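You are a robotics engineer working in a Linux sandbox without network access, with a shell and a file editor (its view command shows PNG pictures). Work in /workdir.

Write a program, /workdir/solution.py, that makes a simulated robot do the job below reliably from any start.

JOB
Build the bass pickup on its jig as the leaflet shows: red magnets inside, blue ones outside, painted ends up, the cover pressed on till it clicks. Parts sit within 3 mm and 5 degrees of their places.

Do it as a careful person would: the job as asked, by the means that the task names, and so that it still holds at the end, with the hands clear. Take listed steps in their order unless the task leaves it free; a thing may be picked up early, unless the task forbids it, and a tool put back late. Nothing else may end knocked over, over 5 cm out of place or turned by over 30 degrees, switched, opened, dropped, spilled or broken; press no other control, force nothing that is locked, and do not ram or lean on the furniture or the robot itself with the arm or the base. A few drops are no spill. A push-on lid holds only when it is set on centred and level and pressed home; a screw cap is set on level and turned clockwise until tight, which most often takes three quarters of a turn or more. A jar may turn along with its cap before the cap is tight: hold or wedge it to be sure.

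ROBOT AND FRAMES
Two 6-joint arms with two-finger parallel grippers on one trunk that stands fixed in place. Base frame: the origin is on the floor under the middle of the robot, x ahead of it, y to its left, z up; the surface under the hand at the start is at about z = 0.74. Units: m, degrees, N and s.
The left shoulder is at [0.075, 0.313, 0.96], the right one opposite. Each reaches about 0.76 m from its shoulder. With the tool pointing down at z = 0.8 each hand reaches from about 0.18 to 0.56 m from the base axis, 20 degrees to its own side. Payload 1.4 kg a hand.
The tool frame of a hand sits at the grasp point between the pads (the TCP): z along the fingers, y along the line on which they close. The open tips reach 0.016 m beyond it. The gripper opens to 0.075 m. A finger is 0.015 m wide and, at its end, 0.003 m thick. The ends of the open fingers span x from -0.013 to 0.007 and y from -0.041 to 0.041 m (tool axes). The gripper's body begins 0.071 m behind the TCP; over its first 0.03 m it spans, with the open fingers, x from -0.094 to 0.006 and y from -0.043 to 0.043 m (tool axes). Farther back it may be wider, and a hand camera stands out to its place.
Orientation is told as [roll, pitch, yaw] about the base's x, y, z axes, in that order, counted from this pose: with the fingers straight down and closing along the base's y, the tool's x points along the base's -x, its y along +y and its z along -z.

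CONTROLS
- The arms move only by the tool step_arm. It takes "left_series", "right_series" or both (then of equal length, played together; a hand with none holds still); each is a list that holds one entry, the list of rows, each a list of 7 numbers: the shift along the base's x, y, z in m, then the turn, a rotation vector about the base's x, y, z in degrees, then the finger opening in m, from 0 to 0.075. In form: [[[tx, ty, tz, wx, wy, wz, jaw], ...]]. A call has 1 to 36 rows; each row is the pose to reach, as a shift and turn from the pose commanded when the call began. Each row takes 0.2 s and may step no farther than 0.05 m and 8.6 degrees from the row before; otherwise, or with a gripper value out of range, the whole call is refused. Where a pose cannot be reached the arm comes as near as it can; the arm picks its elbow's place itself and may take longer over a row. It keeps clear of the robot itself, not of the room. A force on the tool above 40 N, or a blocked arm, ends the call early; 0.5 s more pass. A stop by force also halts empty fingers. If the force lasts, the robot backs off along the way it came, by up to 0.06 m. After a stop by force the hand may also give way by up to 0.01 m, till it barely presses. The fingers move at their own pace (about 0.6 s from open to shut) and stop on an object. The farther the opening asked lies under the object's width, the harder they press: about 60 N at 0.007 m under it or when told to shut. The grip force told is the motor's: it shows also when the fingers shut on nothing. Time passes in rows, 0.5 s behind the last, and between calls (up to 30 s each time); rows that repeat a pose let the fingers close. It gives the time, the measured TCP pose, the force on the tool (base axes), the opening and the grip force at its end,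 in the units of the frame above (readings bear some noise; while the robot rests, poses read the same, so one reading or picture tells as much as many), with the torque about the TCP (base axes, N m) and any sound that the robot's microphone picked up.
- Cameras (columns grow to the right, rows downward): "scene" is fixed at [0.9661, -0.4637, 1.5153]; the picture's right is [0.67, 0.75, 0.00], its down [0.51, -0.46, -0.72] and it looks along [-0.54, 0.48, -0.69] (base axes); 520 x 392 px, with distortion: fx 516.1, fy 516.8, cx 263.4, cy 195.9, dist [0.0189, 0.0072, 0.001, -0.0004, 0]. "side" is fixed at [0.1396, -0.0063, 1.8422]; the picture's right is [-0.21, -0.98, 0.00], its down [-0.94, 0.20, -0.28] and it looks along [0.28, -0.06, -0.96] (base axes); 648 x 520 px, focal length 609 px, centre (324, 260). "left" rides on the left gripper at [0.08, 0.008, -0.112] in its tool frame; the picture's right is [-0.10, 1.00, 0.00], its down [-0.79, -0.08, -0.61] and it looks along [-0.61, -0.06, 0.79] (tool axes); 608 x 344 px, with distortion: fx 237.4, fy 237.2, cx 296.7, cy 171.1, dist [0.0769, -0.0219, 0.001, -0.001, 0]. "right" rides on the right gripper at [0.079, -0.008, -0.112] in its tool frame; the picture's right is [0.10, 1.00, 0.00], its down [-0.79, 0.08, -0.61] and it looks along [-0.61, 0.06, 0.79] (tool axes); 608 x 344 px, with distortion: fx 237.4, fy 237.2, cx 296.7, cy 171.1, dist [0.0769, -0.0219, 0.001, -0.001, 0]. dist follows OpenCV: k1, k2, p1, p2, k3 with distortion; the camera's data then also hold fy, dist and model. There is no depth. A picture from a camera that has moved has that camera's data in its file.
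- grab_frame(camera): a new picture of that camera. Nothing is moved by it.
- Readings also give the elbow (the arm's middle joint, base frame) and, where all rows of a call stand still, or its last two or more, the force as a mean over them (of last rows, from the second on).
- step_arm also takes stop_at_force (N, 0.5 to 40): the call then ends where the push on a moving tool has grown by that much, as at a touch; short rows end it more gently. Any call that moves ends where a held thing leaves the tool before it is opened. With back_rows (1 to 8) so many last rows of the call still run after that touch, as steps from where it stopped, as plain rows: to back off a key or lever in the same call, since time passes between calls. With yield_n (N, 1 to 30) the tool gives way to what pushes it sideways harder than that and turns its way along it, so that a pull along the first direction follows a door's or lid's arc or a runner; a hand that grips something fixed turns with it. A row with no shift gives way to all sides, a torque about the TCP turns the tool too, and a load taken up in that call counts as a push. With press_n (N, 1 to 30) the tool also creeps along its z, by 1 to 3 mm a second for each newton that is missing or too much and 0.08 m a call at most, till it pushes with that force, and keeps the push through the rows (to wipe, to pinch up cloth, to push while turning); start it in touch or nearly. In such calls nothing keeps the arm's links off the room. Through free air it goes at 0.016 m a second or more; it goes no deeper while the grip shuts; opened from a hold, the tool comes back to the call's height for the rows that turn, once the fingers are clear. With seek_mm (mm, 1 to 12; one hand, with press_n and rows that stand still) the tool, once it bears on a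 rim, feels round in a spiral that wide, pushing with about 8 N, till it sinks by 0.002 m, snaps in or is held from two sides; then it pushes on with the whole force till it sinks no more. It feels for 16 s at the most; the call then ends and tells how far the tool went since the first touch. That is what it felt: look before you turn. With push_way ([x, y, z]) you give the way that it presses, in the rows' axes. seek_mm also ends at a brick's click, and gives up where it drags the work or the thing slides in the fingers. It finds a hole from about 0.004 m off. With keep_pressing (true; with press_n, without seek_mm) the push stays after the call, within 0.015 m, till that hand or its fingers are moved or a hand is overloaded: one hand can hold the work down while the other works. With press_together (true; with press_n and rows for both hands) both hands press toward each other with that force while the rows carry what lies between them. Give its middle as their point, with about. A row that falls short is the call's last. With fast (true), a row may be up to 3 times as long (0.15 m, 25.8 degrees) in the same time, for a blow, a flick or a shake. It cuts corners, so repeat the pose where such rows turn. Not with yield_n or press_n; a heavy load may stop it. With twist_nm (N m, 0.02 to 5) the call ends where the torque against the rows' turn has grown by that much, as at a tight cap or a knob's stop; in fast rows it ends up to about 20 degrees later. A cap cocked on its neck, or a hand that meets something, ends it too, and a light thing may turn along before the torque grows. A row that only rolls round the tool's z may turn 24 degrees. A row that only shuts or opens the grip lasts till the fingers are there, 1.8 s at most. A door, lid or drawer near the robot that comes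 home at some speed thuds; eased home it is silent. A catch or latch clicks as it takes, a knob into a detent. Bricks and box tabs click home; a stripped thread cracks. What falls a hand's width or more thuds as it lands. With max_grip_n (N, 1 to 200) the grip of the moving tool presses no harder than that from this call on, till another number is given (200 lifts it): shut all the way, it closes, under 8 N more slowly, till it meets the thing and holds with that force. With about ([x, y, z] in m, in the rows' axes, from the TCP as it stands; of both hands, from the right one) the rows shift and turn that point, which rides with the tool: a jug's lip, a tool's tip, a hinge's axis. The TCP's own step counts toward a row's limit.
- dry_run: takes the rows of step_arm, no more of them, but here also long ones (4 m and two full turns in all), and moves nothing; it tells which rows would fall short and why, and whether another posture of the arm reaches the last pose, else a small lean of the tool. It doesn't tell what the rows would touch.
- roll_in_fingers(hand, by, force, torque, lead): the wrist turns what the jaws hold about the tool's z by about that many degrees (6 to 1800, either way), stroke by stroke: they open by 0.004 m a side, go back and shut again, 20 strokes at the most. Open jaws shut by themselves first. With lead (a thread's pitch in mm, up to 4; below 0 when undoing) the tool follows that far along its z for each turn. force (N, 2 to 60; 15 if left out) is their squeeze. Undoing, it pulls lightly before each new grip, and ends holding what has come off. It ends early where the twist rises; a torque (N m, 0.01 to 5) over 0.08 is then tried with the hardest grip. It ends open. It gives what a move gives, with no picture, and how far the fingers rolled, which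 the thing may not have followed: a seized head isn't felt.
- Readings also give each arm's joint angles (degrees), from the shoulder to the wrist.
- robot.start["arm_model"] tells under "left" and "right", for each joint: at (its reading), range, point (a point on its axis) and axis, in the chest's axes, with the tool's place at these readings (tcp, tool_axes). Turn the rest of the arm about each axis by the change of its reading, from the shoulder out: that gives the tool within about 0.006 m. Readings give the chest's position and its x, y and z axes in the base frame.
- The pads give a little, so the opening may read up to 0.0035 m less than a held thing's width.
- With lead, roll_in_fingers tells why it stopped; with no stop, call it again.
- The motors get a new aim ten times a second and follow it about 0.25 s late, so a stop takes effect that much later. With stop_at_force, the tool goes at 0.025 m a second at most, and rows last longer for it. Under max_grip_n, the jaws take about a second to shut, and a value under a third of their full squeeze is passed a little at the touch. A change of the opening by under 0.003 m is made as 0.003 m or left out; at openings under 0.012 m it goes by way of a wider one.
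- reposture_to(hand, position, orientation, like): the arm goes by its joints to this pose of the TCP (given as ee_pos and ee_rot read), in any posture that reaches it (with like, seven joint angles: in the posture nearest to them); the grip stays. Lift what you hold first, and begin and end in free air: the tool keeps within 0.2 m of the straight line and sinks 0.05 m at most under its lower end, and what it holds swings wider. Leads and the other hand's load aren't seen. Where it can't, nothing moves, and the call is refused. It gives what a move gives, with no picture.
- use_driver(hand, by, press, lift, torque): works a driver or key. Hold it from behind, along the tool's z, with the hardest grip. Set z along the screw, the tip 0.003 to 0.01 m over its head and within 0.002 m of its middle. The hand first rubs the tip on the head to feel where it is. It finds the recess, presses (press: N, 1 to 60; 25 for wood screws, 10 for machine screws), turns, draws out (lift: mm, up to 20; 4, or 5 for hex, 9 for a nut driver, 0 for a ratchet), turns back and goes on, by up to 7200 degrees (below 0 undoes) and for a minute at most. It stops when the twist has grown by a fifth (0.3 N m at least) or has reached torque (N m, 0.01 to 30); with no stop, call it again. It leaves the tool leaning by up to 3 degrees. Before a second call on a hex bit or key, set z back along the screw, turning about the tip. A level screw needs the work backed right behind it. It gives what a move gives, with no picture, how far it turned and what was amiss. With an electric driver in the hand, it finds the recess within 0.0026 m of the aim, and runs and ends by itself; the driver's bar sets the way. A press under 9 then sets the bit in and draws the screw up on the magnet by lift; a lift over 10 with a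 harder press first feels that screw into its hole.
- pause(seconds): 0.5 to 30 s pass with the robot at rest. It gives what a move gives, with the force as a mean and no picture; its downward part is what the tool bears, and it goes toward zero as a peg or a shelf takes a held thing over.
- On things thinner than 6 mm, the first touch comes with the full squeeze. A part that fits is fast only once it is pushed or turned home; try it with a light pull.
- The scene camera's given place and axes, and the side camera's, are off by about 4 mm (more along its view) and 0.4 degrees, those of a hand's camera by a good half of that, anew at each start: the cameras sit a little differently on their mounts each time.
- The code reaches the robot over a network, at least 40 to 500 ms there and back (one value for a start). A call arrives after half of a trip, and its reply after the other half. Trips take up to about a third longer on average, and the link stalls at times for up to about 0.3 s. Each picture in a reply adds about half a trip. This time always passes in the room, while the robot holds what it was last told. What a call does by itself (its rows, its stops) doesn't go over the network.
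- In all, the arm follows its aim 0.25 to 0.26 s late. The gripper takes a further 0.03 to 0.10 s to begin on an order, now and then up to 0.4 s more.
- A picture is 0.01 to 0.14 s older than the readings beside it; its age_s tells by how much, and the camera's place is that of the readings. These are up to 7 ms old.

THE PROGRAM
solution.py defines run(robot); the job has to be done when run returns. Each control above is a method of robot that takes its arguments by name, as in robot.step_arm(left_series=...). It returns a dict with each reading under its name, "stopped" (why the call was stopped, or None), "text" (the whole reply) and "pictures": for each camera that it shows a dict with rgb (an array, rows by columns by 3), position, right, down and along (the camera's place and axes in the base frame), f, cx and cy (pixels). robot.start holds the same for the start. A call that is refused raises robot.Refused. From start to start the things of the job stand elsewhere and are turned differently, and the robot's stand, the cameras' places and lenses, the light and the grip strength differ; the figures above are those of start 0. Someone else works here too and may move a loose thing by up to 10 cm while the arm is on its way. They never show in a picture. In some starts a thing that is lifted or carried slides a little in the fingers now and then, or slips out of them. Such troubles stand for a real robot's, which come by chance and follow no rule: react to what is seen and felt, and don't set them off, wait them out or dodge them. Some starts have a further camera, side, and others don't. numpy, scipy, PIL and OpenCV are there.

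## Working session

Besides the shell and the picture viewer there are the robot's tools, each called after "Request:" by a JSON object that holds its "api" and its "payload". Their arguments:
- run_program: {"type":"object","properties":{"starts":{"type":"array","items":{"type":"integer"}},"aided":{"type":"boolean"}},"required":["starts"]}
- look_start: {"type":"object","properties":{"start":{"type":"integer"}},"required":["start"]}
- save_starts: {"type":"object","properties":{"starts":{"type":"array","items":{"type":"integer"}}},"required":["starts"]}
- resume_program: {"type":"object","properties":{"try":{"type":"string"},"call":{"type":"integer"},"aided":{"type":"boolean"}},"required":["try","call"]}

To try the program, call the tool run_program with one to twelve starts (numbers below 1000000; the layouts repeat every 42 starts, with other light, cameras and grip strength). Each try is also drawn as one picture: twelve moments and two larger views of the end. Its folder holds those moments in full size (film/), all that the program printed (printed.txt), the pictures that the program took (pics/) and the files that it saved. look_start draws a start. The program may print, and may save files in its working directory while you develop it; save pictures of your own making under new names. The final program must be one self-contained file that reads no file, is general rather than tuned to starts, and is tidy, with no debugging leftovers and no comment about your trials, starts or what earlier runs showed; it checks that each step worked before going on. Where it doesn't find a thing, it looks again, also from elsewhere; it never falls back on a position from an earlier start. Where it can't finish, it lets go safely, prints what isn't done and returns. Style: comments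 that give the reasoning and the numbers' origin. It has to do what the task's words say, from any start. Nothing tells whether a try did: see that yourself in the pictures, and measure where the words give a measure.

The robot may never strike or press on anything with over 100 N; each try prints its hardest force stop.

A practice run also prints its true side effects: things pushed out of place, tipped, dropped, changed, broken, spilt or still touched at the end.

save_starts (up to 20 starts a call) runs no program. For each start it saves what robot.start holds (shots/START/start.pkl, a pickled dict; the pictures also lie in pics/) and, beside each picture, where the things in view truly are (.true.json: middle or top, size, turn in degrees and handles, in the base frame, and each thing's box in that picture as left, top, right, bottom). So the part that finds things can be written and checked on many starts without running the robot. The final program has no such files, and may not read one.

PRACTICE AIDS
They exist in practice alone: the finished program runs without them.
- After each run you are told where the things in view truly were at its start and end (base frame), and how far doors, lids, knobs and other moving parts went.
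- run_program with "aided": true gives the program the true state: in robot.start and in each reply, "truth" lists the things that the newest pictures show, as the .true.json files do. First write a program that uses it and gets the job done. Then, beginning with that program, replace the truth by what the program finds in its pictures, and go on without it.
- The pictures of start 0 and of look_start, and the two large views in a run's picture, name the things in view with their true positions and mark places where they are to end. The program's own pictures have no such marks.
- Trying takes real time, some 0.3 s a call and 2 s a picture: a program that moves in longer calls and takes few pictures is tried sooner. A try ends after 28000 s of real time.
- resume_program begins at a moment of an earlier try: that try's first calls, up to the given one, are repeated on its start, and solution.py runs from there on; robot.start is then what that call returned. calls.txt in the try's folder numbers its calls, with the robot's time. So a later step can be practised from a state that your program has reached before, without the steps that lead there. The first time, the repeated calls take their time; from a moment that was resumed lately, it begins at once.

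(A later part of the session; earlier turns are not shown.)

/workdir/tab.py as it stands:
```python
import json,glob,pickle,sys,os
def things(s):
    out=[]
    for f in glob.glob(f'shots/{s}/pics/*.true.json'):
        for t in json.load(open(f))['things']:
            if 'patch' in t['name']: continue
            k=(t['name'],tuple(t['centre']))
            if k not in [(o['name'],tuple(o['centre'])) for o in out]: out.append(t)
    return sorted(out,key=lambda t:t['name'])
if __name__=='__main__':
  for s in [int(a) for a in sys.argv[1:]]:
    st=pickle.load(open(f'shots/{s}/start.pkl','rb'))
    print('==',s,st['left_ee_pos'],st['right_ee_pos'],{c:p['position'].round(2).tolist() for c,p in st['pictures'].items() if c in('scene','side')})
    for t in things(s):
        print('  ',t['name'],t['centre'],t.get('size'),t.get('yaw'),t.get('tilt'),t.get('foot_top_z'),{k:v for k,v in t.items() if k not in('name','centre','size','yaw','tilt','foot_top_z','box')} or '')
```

View /workdir/v/c.png

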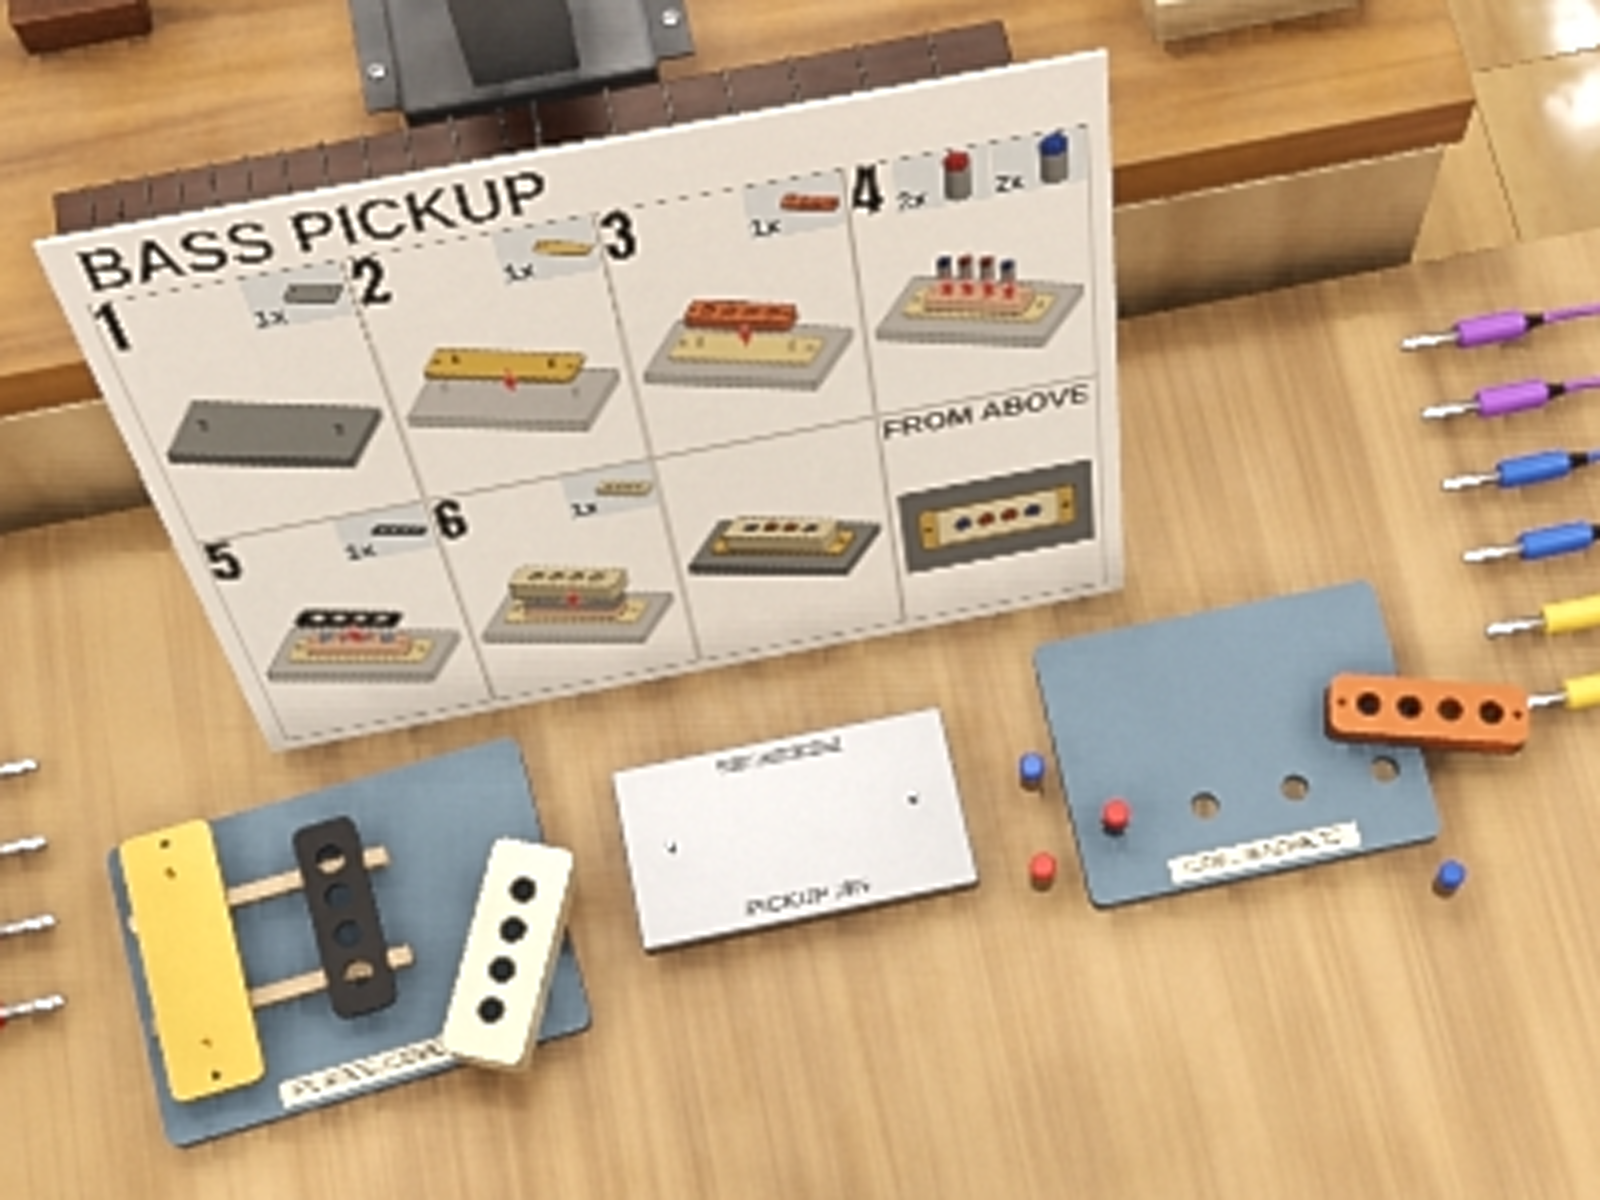

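View /workdir/v/a.png

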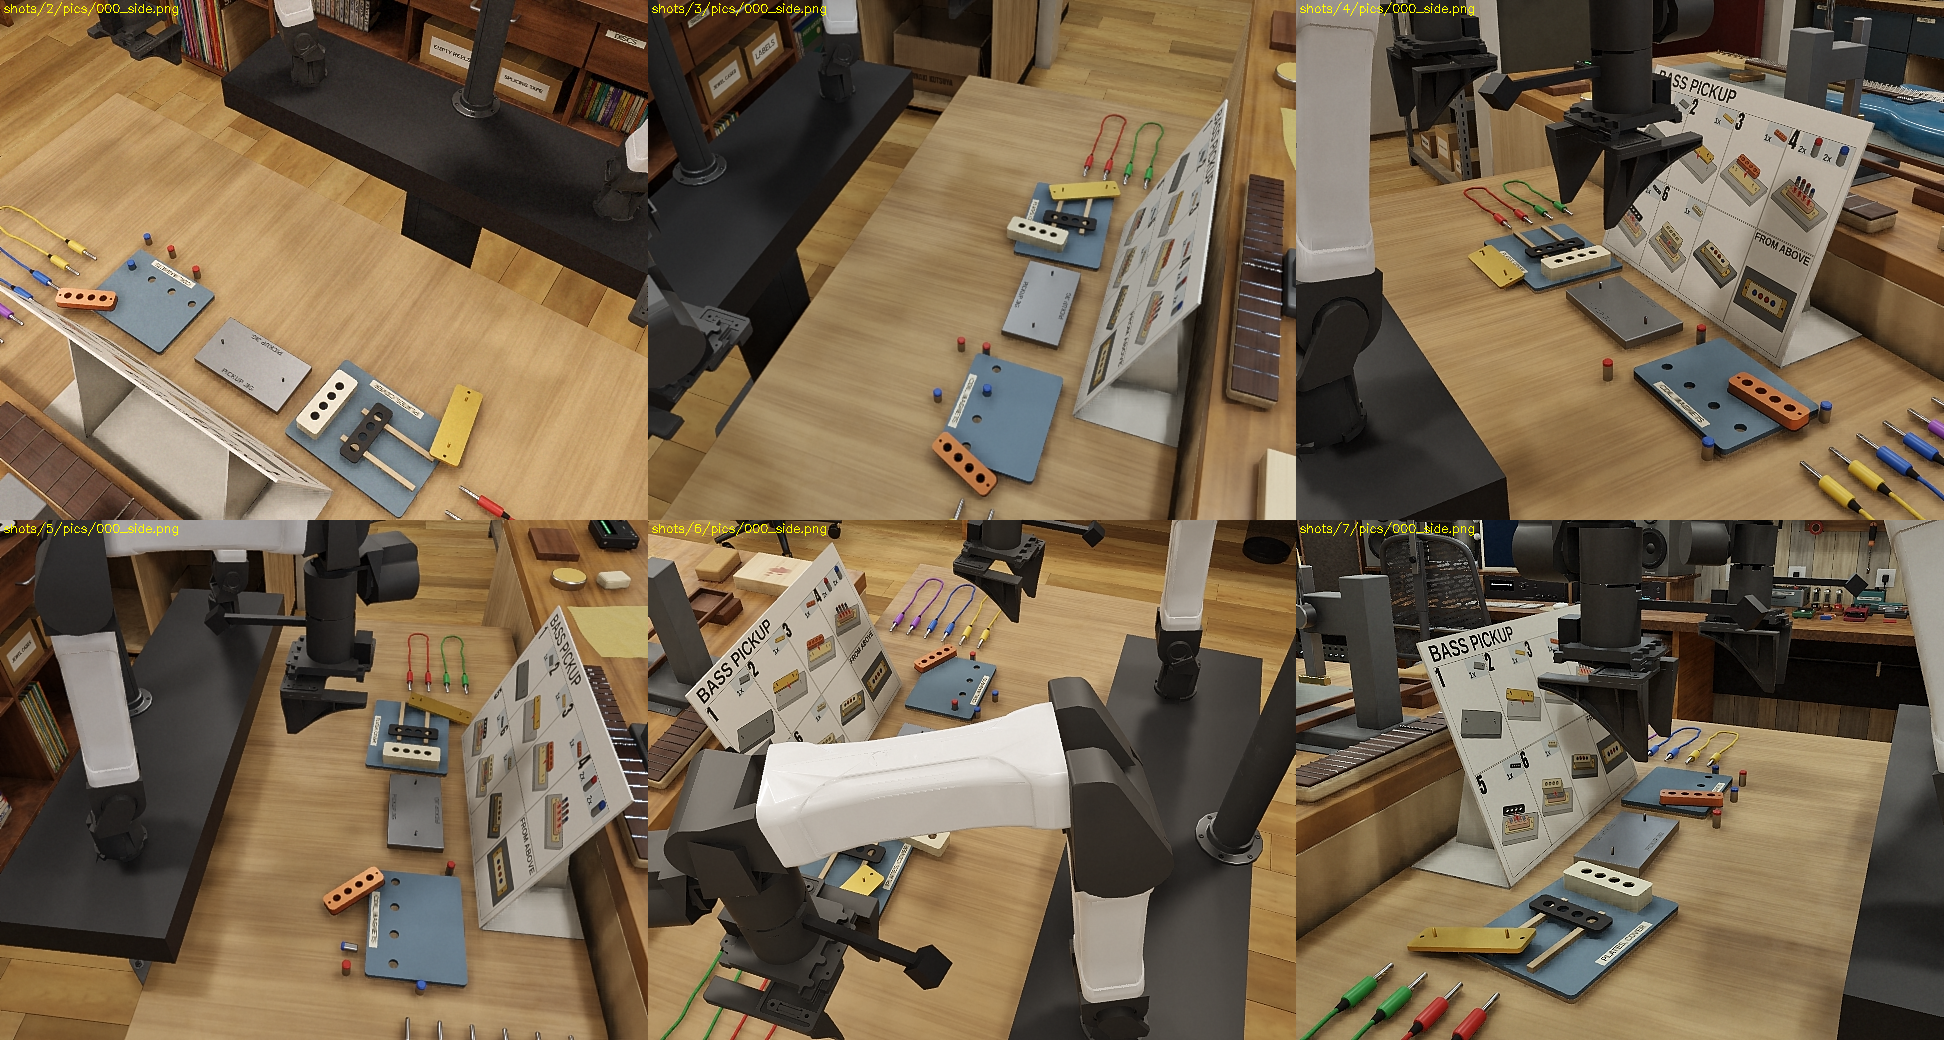

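View /workdir/v/b.png

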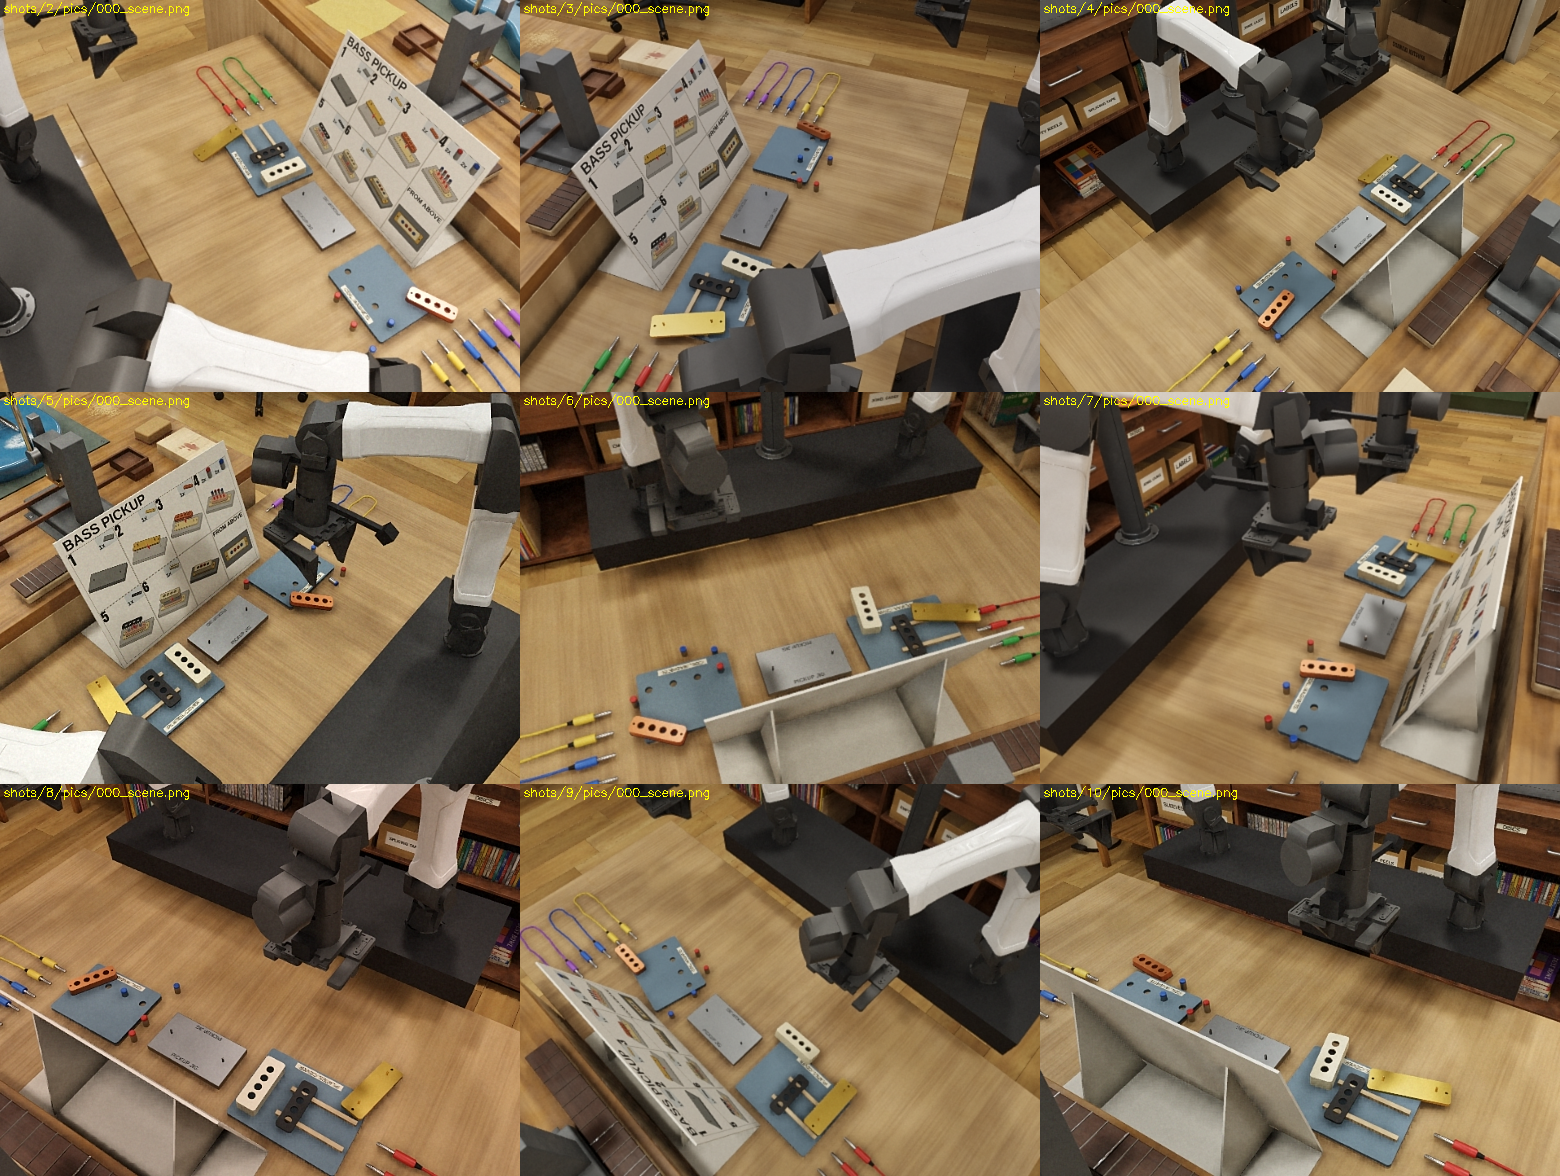

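```bash
cd /workdir; python3 tab.py $(seq 17 44) 84 85 | grep -v -e leaflet | sed -e 's/\[0.012, 0.012, 0.02.\]//' -e 's/\[0.1[0-9]*, 0.0[0-9]*, 0.0[0-9]*\]//' -e 's/\[0.09[56], 0.03, 0.0[0-9]*\]//' | cut -c1-110 | grep -v -e board | awk '/^==/{printf "\n%s %s:", $1,$2; next} {gsub(/[\[\],]/,""); printf " | %s %s %s %s y%s t%s", substr($1,1,1) substr($2,1,3),$3,$4,$5,$6,$7}'; echo;  python3 tab.py $(seq 0 44) | grep -e leaflet -e jig | sort | uniq -c
```

```text
== 17: | bbas 0.383 0.212 0.759 y8.0 t8 | ccoi 0.384 -0.348 0.756 y171.0 t10 | pcov 0.465 0.083 0.76 y4.0 t0 | pjig 0.47 -0.05 0.753 y-90.0 t0 | smag 0.505 -0.169 0.752 y52.0 t0 | smag 0.391 -0.23 0.752 y-101.0 t0 | tmag 0.383 -0.274 0.753 y68.0 t0 | tmag 0.39 -0.31 0.753 y12.0 t0 | tpla 0.46 0.153 0.759 y4.0 t0
== 18: | bbas 0.583 0.208 0.76 y-171.0 t10 | ccoi 0.48 -0.236 0.759 y-14.0 t0 | pcov 0.426 0.246 0.75 y-90.0 t0 | smag 0.443 -0.293 0.752 y56.0 t0 | smag 0.49 -0.331 0.756 y-90.0 t0 | tmag 0.525 -0.169 0.753 y-176.0 t0 | tmag 0.428 -0.328 0.753 y10.0 t0 | tpla 0.527 0.162 0.759 y0.0 t0
== 19: | bbas 0.463 0.3 0.76 y-177.0 t8 | ccoi 0.555 -0.215 0.759 y-90.0 t0 | pcov 0.473 0.143 0.76 y158.0 t0 | smag 0.427 -0.128 0.752 y114.0 t0 | smag 0.564 -0.309 0.752 y-114.0 t0 | tmag 0.46 -0.123 0.753 y90.0 t0 | tmag 0.505 -0.121 0.753 y164.0 t0 | tpla 0.527 0.212 0.759 y0.0 t0
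== 20: | bbas 0.488 0.351 0.757 y-163.0 t8 | ccoi 0.534 -0.182 0.759 y174.0 t0 | pcov 0.576 0.192 0.76 y0.0 t0 | smag 0.546 -0.143 0.756 y-90.0 t0 | smag 0.546 -0.231 0.756 y-90.0 t0 | tmag 0.497 -0.061 0.753 y-127.0 t0 | tmag 0.49 -0.127 0.753 y-57.0 t0 | tpla 0.576 0.262 0.759 y0.0 t0
== 21: | bbas 0.46 0.247 0.764 y74.0 t13 | ccoi 0.476 -0.244 0.759 y163.0 t0 | pcov 0.477 0.092 0.76 y0.0 t0 | pjig 0.47 -0.05 0.753 y-90.0 t0 | smag 0.391 -0.17 0.752 y-148.0 t0 | smag 0.393 -0.25 0.752 y-36.0 t0 | tmag 0.426 -0.36 0.753 y-177.0 t0 | tmag 0.456 -0.166 0.753 y139.0 t0 | tpla 0.477 0.162 0.759 y0.0 t0
== 22: | bbas 0.525 0.367 0.762 y174.0 t8 | ccoi 0.594 -0.205 0.758 y-153.0 t18 | pcov 0.508 0.22 0.758 y177.0 t15 | smag 0.603 -0.013 0.752 y16.0 t0 | smag 0.478 -0.17 0.752 y-54.0 t0 | tmag 0.492 -0.208 0.753 y51.0 t0 | tmag 0.48 -0.112 0.753 y-151.0 t0 | tpla 0.568 0.313 0.759 y-3.0 t0
== 23: | bbas 0.402 0.387 0.76 y13.0 t8 | ccoi 0.378 -0.05 0.754 y-61.0 t12 | pcov 0.407 0.207 0.756 y-8.0 t19 | pjig 0.47 0.1 0.753 y-90.0 t0 | smag 0.393 -0.177 0.752 y156.0 t0 | smag 0.389 -0.149 0.752 y168.0 t0 | tmag 0.527 -0.023 0.753 y-80.0 t0 | tmag 0.477 -0.012 0.753 y129.0 t0 | tpla 0.462 0.312 0.759 y-1.0 t0
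== 24: | bbas 0.489 0.292 0.763 y11.0 t8 | ccoi 0.548 -0.295 0.759 y110.0 t0 | pcov 0.527 0.142 0.76 y0.0 t0 | pjig 0.52 0.0 0.753 y-90.0 t0 | smag 0.431 -0.139 0.752 y-29.0 t0 | smag 0.434 -0.294 0.752 y-53.0 t0 | tmag 0.5 -0.111 0.753 y55.0 t0 | tmag 0.49 -0.237 0.758 y-90.0 t0 | tpla 0.527 0.212 0.759 y0.0 t0
== 25: | bbas 0.523 0.235 0.764 y16.0 t0 | ccoi 0.511 -0.223 0.759 y119.0 t0 | pcov 0.517 0.073 0.76 y0.0 t0 | smag 0.567 -0.17 0.752 y-84.0 t0 | smag 0.49 -0.331 0.756 y-90.0 t0 | tmag 0.431 -0.251 0.753 y-2.0 t0 | tmag 0.578 -0.356 0.753 y-66.0 t0 | tpla 0.517 0.143 0.759 y0.0 t0
== 26: | bbas 0.477 0.284 0.764 y0.0 t0 | ccoi 0.464 -0.201 0.759 y-15.0 t0 | pcov 0.387 0.143 0.759 y-179.0 t10 | pjig 0.47 0.0 0.753 y-90.0 t0 | smag 0.376 -0.236 0.752 y0.0 t0 | smag 0.407 -0.119 0.752 y-108.0 t0 | tmag 0.467 -0.117 0.753 y-119.0 t0 | tmag 0.382 -0.205 0.753 y75.0 t0 | tpla 0.477 0.212 0.759 y0.0 t0
== 27: | bbas 0.463 0.402 0.76 y-142.0 t8 | ccoi 0.583 -0.186 0.759 y-107.0 t0 | pcov 0.527 0.242 0.76 y0.0 t0 | pjig 0.52 0.1 0.753 y-90.0 t0 | smag 0.532 -0.016 0.752 y168.0 t0 | smag 0.432 -0.133 0.752 y153.0 t0 | tmag 0.428 -0.011 0.753 y20.0 t0 | tmag 0.435 -0.204 0.753 y-50.0 t0 | tpla 0.527 0.312 0.759 y0.0 t0
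== 28: | bbas 0.491 0.39 0.764 y-8.0 t8 | ccoi 0.553 -0.06 0.759 y-64.0 t0 | pcov 0.522 0.233 0.76 y-1.0 t0 | pjig 0.52 0.1 0.753 y-90.0 t0 | smag 0.443 -0.052 0.752 y-16.0 t0 | smag 0.435 -0.111 0.752 y67.0 t0 | tmag 0.431 -0.206 0.753 y4.0 t0 | tmag 0.467 -0.018 0.753 y19.0 t0 | tpla 0.523 0.303 0.759 y-1.0 t0
== 29: | bbas 0.403 0.32 0.76 y158.0 t8 | ccoi 0.47 -0.209 0.759 y-65.0 t0 | pcov 0.474 0.189 0.76 y3.0 t0 | pjig 0.47 0.05 0.753 y-90.0 t0 | smag 0.417 -0.056 0.746 y-179.0 t90 | smag 0.39 -0.175 0.752 y-172.0 t0 | tmag 0.462 -0.066 0.753 y179.0 t0 | tmag 0.377 -0.238 0.753 y139.0 t0 | tpla 0.47 0.259 0.759 y3.0 t0
== 30: | bbas 0.41 0.207 0.761 y43.0 t8 | ccoi 0.385 -0.22 0.754 y-74.0 t16 | pcov 0.403 0.09 0.76 y-37.0 t0 | pjig 0.47 -0.05 0.753 y-90.0 t0 | smag 0.44 -0.243 0.756 y-90.0 t0 | smag 0.471 -0.169 0.752 y15.0 t0 | tmag 0.44 -0.199 0.758 y-90.0 t0 | tmag 0.383 -0.354 0.753 y-45.0 t0 | tpla 0.464 0.162 0.759 y-3.0 t0
== 31: | bbas 0.479 0.318 0.756 y-4.0 t7 | ccoi 0.592 -0.108 0.759 y-70.0 t0 | pcov 0.577 0.192 0.76 y0.0 t0 | smag 0.483 -0.253 0.752 y-175.0 t0 | smag 0.54 -0.1 0.756 y-47.0 t0 | tmag 0.482 -0.218 0.753 y-31.0 t0 | tmag 0.479 -0.148 0.753 y96.0 t0 | tpla 0.577 0.262 0.759 y0.0 t0
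== 32: | bbas 0.384 0.207 0.756 y-174.0 t8 | ccoi 0.455 -0.223 0.759 y-134.0 t0 | pcov 0.47 0.101 0.76 y-6.0 t0 | pjig 0.47 -0.05 0.753 y-90.0 t0 | smag 0.388 -0.275 0.752 y92.0 t0 | smag 0.44 -0.331 0.756 y-90.0 t0 | tmag 0.383 -0.354 0.753 y177.0 t0 | tmag 0.386 -0.175 0.753 y125.0 t0 | tpla 0.477 0.162 0.759 y0.0 t0
== 33: | bbas 0.41 0.306 0.76 y28.0 t8 | ccoi 0.482 -0.303 0.759 y-85.0 t4 | pcov 0.379 0.132 0.758 y25.0 t8 | pjig 0.47 0.0 0.753 y-90.0 t0 | smag 0.392 -0.214 0.752 y38.0 t0 | smag 0.396 -0.307 0.752 y-174.0 t0 | tmag 0.389 -0.112 0.753 y-68.0 t0 | tmag 0.539 -0.1 0.753 y-95.0 t0 | tpla 0.476 0.212 0.759 y0.0 t0
== 34: | bbas 0.431 0.21 0.754 y-106.0 t18 | ccoi 0.57 -0.299 0.759 y-72.0 t0 | pcov 0.527 0.042 0.76 y0.0 t0 | pjig 0.52 -0.1 0.753 y-90.0 t0 | smag 0.432 -0.291 0.752 y-105.0 t0 | smag 0.429 -0.257 0.752 y-146.0 t0 | tmag 0.522 -0.216 0.753 y25.0 t0 | tmag 0.431 -0.388 0.753 y29.0 t0 | tpla 0.527 0.112 0.759 y0.0 t0
== 35: | bbas 0.547 0.166 0.764 y-164.0 t0 | ccoi 0.553 -0.368 0.759 y152.0 t0 | pcov 0.425 0.184 0.756 y-82.0 t13 | smag 0.446 -0.317 0.752 y-44.0 t0 | smag 0.427 -0.396 0.752 y-155.0 t0 | tmag 0.477 -0.217 0.753 y144.0 t0 | tmag 0.546 -0.216 0.753 y-76.0 t0 | tpla 0.527 0.112 0.759 y0.0 t0
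== 36: | bbas 0.586 0.291 0.759 y114.0 t10 | ccoi 0.454 -0.309 0.754 y172.0 t37 | pcov 0.441 0.306 0.758 y-81.0 t12 | pjig 0.52 0.0 0.753 y-90.0 t0 | smag 0.438 -0.16 0.752 y-65.0 t0 | smag 0.426 -0.248 0.752 y31.0 t0 | tmag 0.445 -0.193 0.753 y52.0 t0 | tmag 0.439 -0.111 0.753 y162.0 t0 | tpla 0.527 0.212 0.759 y0.0 t0
== 37: | bbas 0.566 0.251 0.757 y-88.0 t0 | ccoi 0.583 -0.335 0.759 y92.0 t0 | pcov 0.515 0.095 0.76 y1.0 t0 | pjig 0.52 -0.05 0.753 y-90.0 t0 | smag 0.443 -0.212 0.752 y103.0 t0 | smag 0.517 -0.161 0.752 y75.0 t0 | tmag 0.434 -0.348 0.753 y-30.0 t0 | tmag 0.49 -0.287 0.758 y-90.0 t0 | tpla 0.514 0.165 0.759 y1.0 t0
== 38: | bbas 0.399 0.228 0.758 y-142.0 t8 | ccoi 0.489 -0.184 0.759 y-154.0 t0 | pcov 0.443 0.056 0.757 y178.0 t17 | pjig 0.47 -0.05 0.753 y-90.0 t0 | smag 0.376 -0.273 0.752 y161.0 t0 | smag 0.452 -0.37 0.746 y124.0 t90 | tmag 0.384 -0.202 0.753 y-146.0 t0 | tmag 0.398 -0.355 0.753 y47.0 t0 | tpla 0.477 0.162 0.759 y0.0 t0
== 39: | bbas 0.439 0.256 0.757 y15.0 t8 | ccoi 0.561 -0.239 0.759 y-86.0 t0 | pcov 0.527 0.092 0.76 y0.0 t0 | pjig 0.52 -0.05 0.753 y-90.0 t0 | smag 0.425 -0.289 0.752 y-113.0 t0 | smag 0.426 -0.356 0.752 y39.0 t0 | tmag 0.565 -0.167 0.753 y150.0 t0 | tmag 0.548 -0.359 0.753 y-57.0 t0 | tpla 0.527 0.162 0.759 y0.0 t0
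== 40: | bbas 0.457 0.32 0.762 y-26.0 t8 | ccoi 0.559 -0.235 0.759 y50.0 t0 | pcov 0.514 0.188 0.76 y5.0 t0 | smag 0.429 -0.224 0.752 y-147.0 t0 | smag 0.523 -0.064 0.752 y-27.0 t0 | tmag 0.442 -0.116 0.753 y33.0 t0 | tmag 0.462 -0.259 0.753 y-179.0 t0 | tpla 0.509 0.258 0.759 y5.0 t0
== 41: | bbas 0.404 0.354 0.759 y176.0 t8 | ccoi 0.51 -0.102 0.759 y73.0 t0 | pcov 0.454 0.181 0.76 y-6.0 t0 | pjig 0.47 0.05 0.753 y-90.0 t0 | smag 0.423 -0.072 0.752 y109.0 t0 | smag 0.38 -0.142 0.752 y-55.0 t0 | tmag 0.482 -0.26 0.753 y63.0 t0 | tmag 0.414 -0.261 0.753 y43.0 t0 | tpla 0.462 0.25 0.759 y-6.0 t0
== 42: | bbas 0.513 0.284 0.764 y5.0 t0 | ccoi 0.511 -0.307 0.759 y-106.0 t2 | pcov 0.484 0.139 0.76 y-23.0 t0 | pjig 0.52 0.0 0.753 y-90.0 t0 | smag 0.524 -0.116 0.752 y-8.0 t0 | smag 0.43 -0.297 0.752 y-108.0 t0 | tmag 0.49 -0.149 0.758 y-90.0 t0 | tmag 0.473 -0.11 0.753 y113.0 t0 | tpla 0.519 0.213 0.759 y5.0 t0
== 43: | bbas 0.381 0.245 0.756 y137.0 t8 | ccoi 0.52 -0.31 0.759 y25.0 t0 | pcov 0.462 0.102 0.76 y-176.0 t0 | pjig 0.47 -0.05 0.753 y-90.0 t0 | smag 0.357 -0.311 0.752 y54.0 t0 | smag 0.476 -0.172 0.752 y94.0 t0 | tmag 0.44 -0.199 0.758 y-90.0 t0 | tmag 0.39 -0.258 0.753 y-96.0 t0 | tpla 0.477 0.162 0.759 y0.0 t0
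== 44: | bbas 0.482 0.254 0.756 y-171.0 t7 | ccoi 0.632 -0.342 0.759 y119.0 t0 | pcov 0.565 0.084 0.76 y-3.0 t0 | pjig 0.57 -0.05 0.753 y-90.0 t0 | smag 0.479 -0.353 0.752 y-163.0 t0 | smag 0.54 -0.331 0.756 y-90.0 t0 | tmag 0.478 -0.298 0.753 y131.0 t0 | tmag 0.487 -0.234 0.753 y35.0 t0 | tpla 0.569 0.154 0.759 y-3.0 t0
== 84: | bbas 0.513 0.284 0.764 y5.0 t0 | ccoi 0.511 -0.307 0.759 y-106.0 t2 | pcov 0.484 0.139 0.76 y-23.0 t0 | pjig 0.52 0.0 0.753 y-90.0 t0 | smag 0.524 -0.116 0.752 y-8.0 t0 | smag 0.43 -0.297 0.752 y-108.0 t0 | tmag 0.49 -0.149 0.758 y-90.0 t0 | tmag 0.473 -0.11 0.753 y113.0 t0 | tpla 0.519 0.213 0.759 y5.0 t0
== 85: | bbas 0.381 0.245 0.756 y137.0 t8 | ccoi 0.52 -0.31 0.759 y25.0 t0 | pcov 0.462 0.102 0.76 y-176.0 t0 | pjig 0.47 -0.05 0.753 y-90.0 t0 | smag 0.357 -0.311 0.752 y54.0 t0 | smag 0.476 -0.172 0.752 y94.0 t0 | tmag 0.44 -0.199 0.758 y-90.0 t0 | tmag 0.39 -0.258 0.753 y-96.0 t0 | tpla 0.477 0.162 0.759 y0.0 t0
      7    pickup jig [0.47, -0.05, 0.753] [0.16, 0.09, 0.027] -90.0 0 [0.74, 0.767] 
      3    pickup jig [0.47, -0.1, 0.753] [0.16, 0.09, 0.027] -90.0 0 [0.74, 0.767] 
      2    pickup jig [0.47, 0.0, 0.753] [0.16, 0.09, 0.027] -90.0 0 [0.74, 0.767] 
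      7    pickup jig [0.47, 0.05, 0.753] [0.16, 0.09, 0.027] -90.0 0 [0.74, 0.767] 
      3    pickup jig [0.47, 0.1, 0.753] [0.16, 0.09, 0.027] -90.0 0 [0.74, 0.767] 
      3    pickup jig [0.52, -0.05, 0.753] [0.16, 0.09, 0.027] -90.0 0 [0.74, 0.767] 
      2    pickup jig [0.52, -0.1, 0.753] [0.16, 0.09, 0.027] -90.0 0 [0.74, 0.767] 
      3    pickup jig [0.52, 0.0, 0.753] [0.16, 0.09, 0.027] -90.0 0 [0.74, 0.767] 
      2    pickup jig [0.52, 0.1, 0.753] [0.16, 0.09, 0.027] -90.0 0 [0.74, 0.767] 
      1    pickup jig [0.57, -0.05, 0.753] [0.16, 0.09, 0.027] -90.0 0 [0.74, 0.767] 
      1    pickup leaflet [0.629, 0.004, 0.883] [0.42, 0.145, 0.287] -90.0 0 [0.74, 1.027] 
      1    pickup leaflet [0.631, -0.033, 0.883] [0.42, 0.145, 0.287] -90.0 0 [0.74, 1.027] 
      5    pickup leaflet [0.634, -0.05, 0.883] [0.42, 0.145, 0.287] -90.0 0 [0.74, 1.027] 
      2    pickup leaflet [0.634, -0.1, 0.883] [0.42, 0.145, 0.287] -90.0 0 [0.74, 1.027] 
      2    pickup leaflet [0.634, 0.0, 0.883] [0.42, 0.145, 0.287] -90.0 0 [0.74, 1.027] 
      4    pickup leaflet [0.634, 0.05, 0.883] [0.42, 0.145, 0.287] -90.0 0 [0.74, 1.027] 
      1    pickup leaflet [0.634, 0.1, 0.883] [0.42, 0.145, 0.287] -90.0 0 [0.74, 1.027] 
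      1    pickup leaflet [0.637, -0.083, 0.883] [0.42, 0.145, 0.287] -89.0 0 [0.74, 1.027] 
      1    pickup leaflet [0.638, 0.059, 0.883] [0.42, 0.145, 0.287] -90.0 0 [0.74, 1.027] 
      1    pickup leaflet [0.684, -0.031, 0.883] [0.42, 0.145, 0.287] -90.0 0 [0.74, 1.027] 
      1    pickup leaflet [0.684, -0.05, 0.883] [0.42, 0.145, 0.287] -90.0 0 [0.74, 1.027] 
      1    pickup leaflet [0.684, 0.1, 0.883] [0.42, 0.145, 0.287] -90.0 0 [0.74, 1.027] 
      1    pickup leaflet [0.688, -0.081, 0.883] [0.42, 0.145, 0.287] -90.0 0 [0.74, 1.027] 
      1    pickup leaflet [0.734, -0.05, 0.883] [0.42, 0.145, 0.287] -90.0 0 [0.74, 1.027] 
```

```bash
cd /workdir; pip list 2>/dev/null | head -60; which gcc g++ cc; cat > kin0.py <<'E'
import numpy as np,pickle
from scipy.spatial.transform import Rotation as Ro
class Arm:
    def __init__(s,m,chest):
        k=[0,1,3,4,5,6]
        s.q0=np.radians(np.array(m['at'])[k]); s.rng=np.radians(np.array(m['range'])[k])
        s.p=np.array(m['point'])[k]+chest; s.a=np.array(m['axis'])[k]; s.a/=np.linalg.norm(s.a,axis=1)[:,None]
        s.T0=np.eye(4); s.T0[:3,3]=np.array(m['tcp'])+chest; s.T0[:3,:3]=Ro.from_matrix(np.array(m['tool_axes']).T).as_matrix()
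    def fk(s,q,jac=False):
        T=np.eye(4); P=[];A=[]
        for i in range(6):
            P.append(T[:3,:3]@s.p[i]+T[:3,3]);A.append(T[:3,:3]@s.a[i])
            R=Ro.from_rotvec(s.a[i]*(q[i]-s.q0[i])).as_matrix()
            E=np.eye(4);E[:3,:3]=R;E[:3,3]=s.p[i]-R@s.p[i];T=T@E
        T=T@s.T0
        if not jac: return T
        P=np.array(P);A=np.array(A)
        return T,np.vstack([np.cross(A,T[:3,3]-P).T,A.T]),P,A
    def ik(s,T,q):
        q=q.copy()
        for it in range(60):
            F,J,_,_=s.fk(q,True)
            e=np.r_[T[:3,3]-F[:3,3],0.2*Ro.from_matrix(T[:3,:3]@F[:3,:3].T).as_rotvec()]
            if np.abs(e).max()<1e-5: break
            J=J*np.array([1,1,1,.2,.2,.2])[:,None]
            d=np.linalg.solve(J.T@J+1e-4*np.eye(6),J.T@e)
            d*=min(1,0.4/np.abs(d).max())
            q=np.clip(q+d,s.rng[:,0],s.rng[:,1])
        return q,np.linalg.norm(e)
D=np.diag([-1.,1,-1])
def pose(p,yaw,lean=0,side=0):
    T=np.eye(4);T[:3,3]=p
    T[:3,:3]=Ro.from_euler('z',yaw,degrees=True).as_matrix()@Ro.from_euler('x',side,degrees=True).as_matrix()@Ro.from_euler('y',lean,degrees=True).as_matrix()@D
    return T
if __name__=='__main__':
    st=pickle.load(open('shots/0/start.pkl','rb'))
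    np.set_printoptions(precision=4,suppress=True,linewidth=150)
    arms={h:Arm(st['arm_model'][h],np.array(st['chest position'])) for h in('left','right')}
    for h,a in arms.items():
        T,J,P,A=a.fk(np.radians([0,0,90,0,90,0]),True);print(h,T,P,A,sep='\n')
    a=arms['left']
    # lean>0: body goes down, camera goes up
    for x in(.47,.52,.57):
      for y in(-.1,-.05,0,.05,.1):
        for yaw in(90,-90):
            ok=[]
            for lean in range(-45,46,5):
                q,e=a.ik(pose([x,y,.775],yaw,lean),np.radians([30,50,40,60,90,np.clip(30+yaw,-110,110)]))
                if e<1e-3: ok.append((lean,int(np.degrees(q[2])),int(np.degrees(q[5]))))
            print(x,y,yaw,ok[:1],ok[-1:],len(ok))
E
python3 kin0.py
```

```text
left
[[ 0.0001 -0.      1.      0.5652]
 [ 0.      1.      0.      0.2998]
 [-1.      0.      0.0001  1.24  ]
 [ 0.      0.      0.      1.    ]]
[[0.06   0.2998 0.919 ]
 [0.08   0.2998 0.9599]
 [0.08   0.2998 1.2239]
 [0.325  0.2998 1.2839]
 [0.3989 0.2998 1.3235]
 [0.4343 0.2998 1.2839]]
[[ 0.      0.     -1.    ]
 [-0.0001  1.      0.    ]
 [-0.0001  1.      0.    ]
 [-0.0001  1.      0.    ]
 [-0.0001 -0.0001  1.    ]
 [-1.     -0.0001 -0.0001]]
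right
[[ 0.0001  0.      1.      0.5653]
 [ 0.      1.     -0.     -0.3002]
 [-1.      0.      0.0001  1.24  ]
 [ 0.      0.      0.      1.    ]]
[[ 0.06   -0.3002  0.919 ]
 [ 0.08   -0.3001  0.9599]
 [ 0.08   -0.3001  1.2239]
 [ 0.325  -0.3002  1.2839]
 [ 0.399  -0.3002  1.3235]
 [ 0.4343 -0.3002  1.284 ]]
[[ 0.      0.      1.    ]
 [ 0.0001  1.      0.    ]
 [ 0.0001  1.     -0.    ]
 [ 0.0001  1.      0.    ]
 [ 0.0001  0.     -1.    ]
 [ 1.     -0.0001  0.0001]]
0.47 -0.1 90 [] [] 0
0.47 -0.1 -90 [(-45, 68, -42)] [(-25, 27, -45)] 5
0.47 -0.05 90 [] [] 0
0.47 -0.05 -90 [(-45, 79, -47)] [(-15, 32, -48)] 7
0.47 0 90 [(20, 82, 117)] [(45, 94, 117)] 6
0.47 0 -90 [(-45, 87, -53)] [(-5, 37, -51)] 9
0.47 0.05 90 [(0, 75, 116)] [(45, 96, 109)] 10
0.47 0.05 -90 [(-45, 93, -60)] [(10, 29, -51)] 12
0.47 0.1 90 [(-15, 72, 116)] [(45, 97, 99)] 13
0.47 0.1 -90 [(-45, 96, -68)] [(20, 39, -52)] 14
0.52 -0.1 90 [] [] 0
0.52 -0.1 -90 [(-45, 41, -46)] [(-40, 26, -47)] 2
0.52 -0.05 90 [] [] 0
0.52 -0.05 -90 [(-45, 58, -51)] [(-30, 28, -52)] 4
0.52 0 90 [(5, 43, 117)] [(45, 75, 114)] 9
0.52 0 -90 [(-45, 68, -56)] [(-20, 31, -56)] 6
0.52 0.05 90 [(-10, 36, 117)] [(45, 78, 107)] 12
0.52 0.05 -90 [(-45, 74, -63)] [(-10, 34, -59)] 8
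0.52 0.1 90 [(-20, 39, 116)] [(45, 78, 98)] 14
0.52 0.1 -90 [(-45, 77, -70)] [(5, 26, -60)] 11
0.57 -0.1 90 [] [] 0
0.57 -0.1 -90 [] [] 0
0.57 -0.05 90 [(35, 20, 117)] [(40, 32, 118)] 2
0.57 -0.05 -90 [] [] 0
0.57 0 90 [(25, 27, 112)] [(45, 48, 112)] 5
0.57 0 -90 [(-45, 35, -59)] [(-40, 18, -59)] 2
0.57 0.05 90 [(10, 13, 109)] [(45, 52, 105)] 8
0.57 0.05 -90 [(-45, 46, -65)] [(-30, 13, -65)] 4
0.57 0.1 90 [(0, 14, 106)] [(45, 53, 98)] 10
0.57 0.1 -90 [(-45, 51, -72)] [(-20, 13, -68)] 6which: no gcc in (/usr/local/sbin:/usr/local/bin:/usr/sbin:/usr/bin:/sbin:/bin)
which: no g++ in (/usr/local/sbin:/usr/local/bin:/usr/sbin:/usr/bin:/sbin:/bin)
which: no cc in (/usr/local/sbin:/usr/local/bin:/usr/sbin:/usr/bin:/sbin:/bin)
```

```bash
cd /workdir; cat > solution.py <<'E'
import numpy as np, pickle, os, sys, time, inspect
from scipy.spatial.transform import Rotation as Ro
D=np.diag([-1.,1,-1])
def pose(p,yaw,lean=0,side=0):
    T=np.eye(4);T[:3,3]=p
    T[:3,:3]=Ro.from_euler('z',yaw,degrees=True).as_matrix()@Ro.from_euler('x',side,degrees=True).as_matrix()@Ro.from_euler('y',lean,degrees=True).as_matrix()@D
    return T
def rd(r,h):
    T=np.eye(4);T[:3,3]=r[h+'_ee_pos'];T[:3,:3]=Ro.from_euler('xyz',r[h+'_ee_rot'],degrees=True).as_matrix()@D
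    return T
LOG=[]
def run(robot):
    print(os.getcwd())
    last={'r':robot.start}
    def go(h,T,jaw=0.075,step=0.03,**kw):
        A=rd(last['r'],h)
        d=T[:3,3]-A[:3,3]; w=Ro.from_matrix(T[:3,:3]@A[:3,:3].T).as_rotvec(degrees=True)
        n=int(max(np.linalg.norm(d)/step,np.linalg.norm(w)/7,1))+1
        rows=[list(d*(i+1)/n)+list(w*(i+1)/n)+[jaw] for i in range(n)]
        t=time.time()
        r=robot.step_arm(**{h+'_series':[rows]},**kw)
        print('--- real',time.time()-t, list(r['pictures']))
        print(r['text']); last['r']=r; LOG.append(('step',h,T,r))
        return r
    def pic(c):
        t=time.time(); r=robot.grab_frame(camera=c); print('pic real',time.time()-t,[k for k in r]); LOG.append(('pic',c,None,r))
    go('left',pose([.40,.25,.95],0)); pic('left')
    go('left',pose([.42,.12,.90],0)); pic('left')
    go('left',pose([.48,.13,.83],0,-10)); pic('left')
    go('left',pose([.50,.21,.80],0,-10)); pic('left')
    go('left',pose([.51,.285,.80],0,-10)); pic('left')
    go('left',pose([.45,.15,.88],90,20)); pic('left')
    go('left',pose([.52,.0,.81],90,25)); pic('left'); pic('side'); pic('scene')
    go('left',pose([.40,.25,.95],0));
    go('right',pose([.40,-.25,.95],0)); pic('right')
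    go('right',pose([.49,-.15,.82],0,-10)); pic('right')
    go('right',pose([.51,-.306,.81],-16,0)); pic('right')
    go('right',pose([.51,-.306,.81],-16,0),jaw=0.0); pic('right')
    r=robot.dry_run(right_series=[[[0.2,0.3,0,0,0,0,0.05]]]); print(r)
    r=robot.pause(seconds=0.5); print(r['text'])
    pickle.dump(LOG,open('log.pkl','wb'))
E
```

```text
(no output)
```

Request:
{"api": "run_program", "payload": {"starts": [0], "aided": true}}

```text
start 0: the program ran to its end; ended at 39 s after 27 calls; force stops 0; side effects: none; picture: runs/005_start0/film.png
truly, at the start (base frame, m): brass baseplate middle [0.513, 0.285, 0.764], turned 5.0 degrees; copper coil middle [0.511, -0.306, 0.759], turned -106.0 degrees; short magnet middle [0.524, -0.116, 0.752], turned -8.0 degrees; tall magnet middle [0.49, -0.149, 0.758], turned -90.0 degrees; tall magnet middle [0.473, -0.11, 0.753], turned 113.0 degrees; short magnet middle [0.43, -0.296, 0.752], turned -108.0 degrees; top plate middle [0.519, 0.213, 0.759], turned 5.0 degrees; pickup cover middle [0.484, 0.14, 0.76], turned -23.0 degrees; yellow patch plug middle [0.51, -0.385, 0.747], turned -85.0 degrees; red patch lead middle [0.53, 0.509, 0.743]; red patch plug middle [0.51, 0.385, 0.747], turned -178.0 degrees; yellow patch lead middle [0.53, -0.509, 0.743]; yellow patch plug middle [0.55, -0.385, 0.747], turned 2.0 degrees; red patch plug middle [0.55, 0.385, 0.747], turned -178.0 degrees; blue patch plug middle [0.59, -0.385, 0.747], turned 2.0 degrees; green patch lead middle [0.61, 0.509, 0.743]
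truly, at the end (base frame, m): brass baseplate middle [0.513, 0.285, 0.764], turned 5.0 degrees; copper coil middle [0.511, -0.306, 0.759], turned -106.0 degrees; short magnet middle [0.524, -0.116, 0.752], turned -8.0 degrees; tall magnet middle [0.49, -0.149, 0.758], turned -90.0 degrees; tall magnet middle [0.473, -0.11, 0.753], turned 113.0 degrees; short magnet middle [0.43, -0.296, 0.752], turned -108.0 degrees; top plate middle [0.519, 0.213, 0.759], turned 5.0 degrees; pickup cover middle [0.484, 0.14, 0.76], turned -23.0 degrees; magnet board middle [0.52, -0.215, 0.746], turned -90.0 degrees; yellow patch plug middle [0.51, -0.385, 0.747], turned -85.0 degrees; yellow patch plug middle [0.55, -0.385, 0.747], turned 2.0 degrees; blue patch plug middle [0.59, -0.385, 0.747], turned 2.0 degrees; blue patch plug middle [0.63, -0.385, 0.747], turned 2.0 degrees; purple patch plug middle [0.67, -0.385, 0.747], turned 2.0 degrees; yellow patch lead middle [0.53, -0.509, 0.743]; plate board middle [0.512, 0.215, 0.748], turned -85.0 degrees
truly, parts that move: middle fret slides from 0 (shut) to 2 (open) mm: 0 at the start, 0 to 0 on the way, 0 at the end
1, 0.753], 'size': [0.012, 0.012, 0.026], 'yaw': 113.0, 'tilt': 0, 'foot_top_z': [0.74, 0.766]}, {'name': 'short magnet', 'centre': [0.43, -0.296, 0.752], 'size': [0.012, 0.012, 0.023], 'yaw': -108.0, 'tilt': 0, 'foot_top_z': [0.74, 0.763]}, {'name': 'top plate', 'centre': [0.519, 0.213, 0.759], 'size': [0.096, 0.03, 0.004], 'yaw': 5.0, 'tilt': 0, 'foot_top_z': [0.757, 0.761]}, {'name': 'pickup cover', 'centre': [0.484, 0.14, 0.76], 'size': [0.103, 0.037, 0.021], 'yaw': -23.0, 'tilt': 0, 'foot_top_z': [0.75, 0.771]}, {'name': 'magnet board', 'centre': [0.52, -0.215, 0.746], 'size': [0.17, 0.135, 0.012], 'yaw':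 -90.0, 'tilt': 0, 'foot_top_z': [0.74, 0.752]}, {'name': 'yellow patch plug', 'centre': [0.51, -0.385, 0.747], 'size': [0.014, 0.014, 0.075], 'yaw': -85.0, 'tilt': 90, 'foot_top_z': [0.74, 0.754]}, {'name': 'yellow patch plug', 'centre': [0.55, -0.385, 0.747], 'size': [0.014, 0.014, 0.075], 'yaw': 2.0, 'tilt': 90, 'foot_top_z': [0.74, 0.754]}, {'name': 'blue patch plug', 'centre': [0.59, -0.385, 0.747], 'size': [0.014, 0.014, 0.075], 'yaw': 2.0, 'tilt': 90, 'foot_top_z': [0.74, 0.754]}, {'name': 'blue patch plug', 'centre': [0.63, -0.385, 0.747], 'size': [0.014, 0.014, 0.075], 'yaw': 2.0, 'tilt': 90, 'foot_top_z': [0.74, 0.754]}, {'name': 'purple patch plug', 'centre': [0.67, -0.385, 0.747], 'size': [0.014, 0.014, 0.075], 'yaw': 2.0, 'tilt': 90, 'foot_top_z': [0.74, 0.754]}, {'name': 'yellow patch lead', 'centre': [0.53, -0.509, 0.743], 'corners': [[0.514, -0.578, 0.742], [0.549, -0.58, 0.742], [0.55, -0.421, 0.747], [0.51, -0.421, 0.747]], 'top_z': 0.747}, {'name': 'plate board', 'centre': [0.512, 0.215, 0.748], 'size': [0.2, 0.15, 0.017], 'yaw': -85.0, 'tilt': 0, 'foot_top_z': [0.74, 0.757]}], 'pictures': {}}
t: 38.7
left_ee_pos: [0.4036, 0.2401, 0.9398]
left_ee_rot: [0.3, 1.0, 1.6]
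left_wrist_force: [1.3, -1.2, -0.1]
left_mean force: [2.49, -0.51, 0.33]
left_moment: [-0.04, 0.03, 0.04]
left_finger_gap: 0.0751
left_grip_force: 0.0
left_joint angles: [8.7, 28.1, 0.0, 78.7, 74.2, 90.2, 10.2]
left_elbow: [0.2029, 0.278, 1.1931]
right_ee_pos: [0.5092, -0.3048, 0.8119]
right_ee_rot: [-0.1, 0.7, -15.7]
right_wrist_force: [-2.1, -0.3, 0.4]
right_mean force: [-2.23, 0.42, 0.3]
right_moment: [-0.01, -0.02, -0.03]
right_finger_gap: 0.0
right_grip_force: 45.9
right_joint angles: [-2.0, 59.0, 0.0, 54.8, 66.9, 90.0, 13.8]
right_elbow: [0.3058, -0.308, 1.096]
chest position: [-0.0, -0.0002, 0.9599]
chest axes: [[1.0, 0.0, 0.0], [0.0, 1.0, 0.0], [0.0, 0.0, 1.0]]
```

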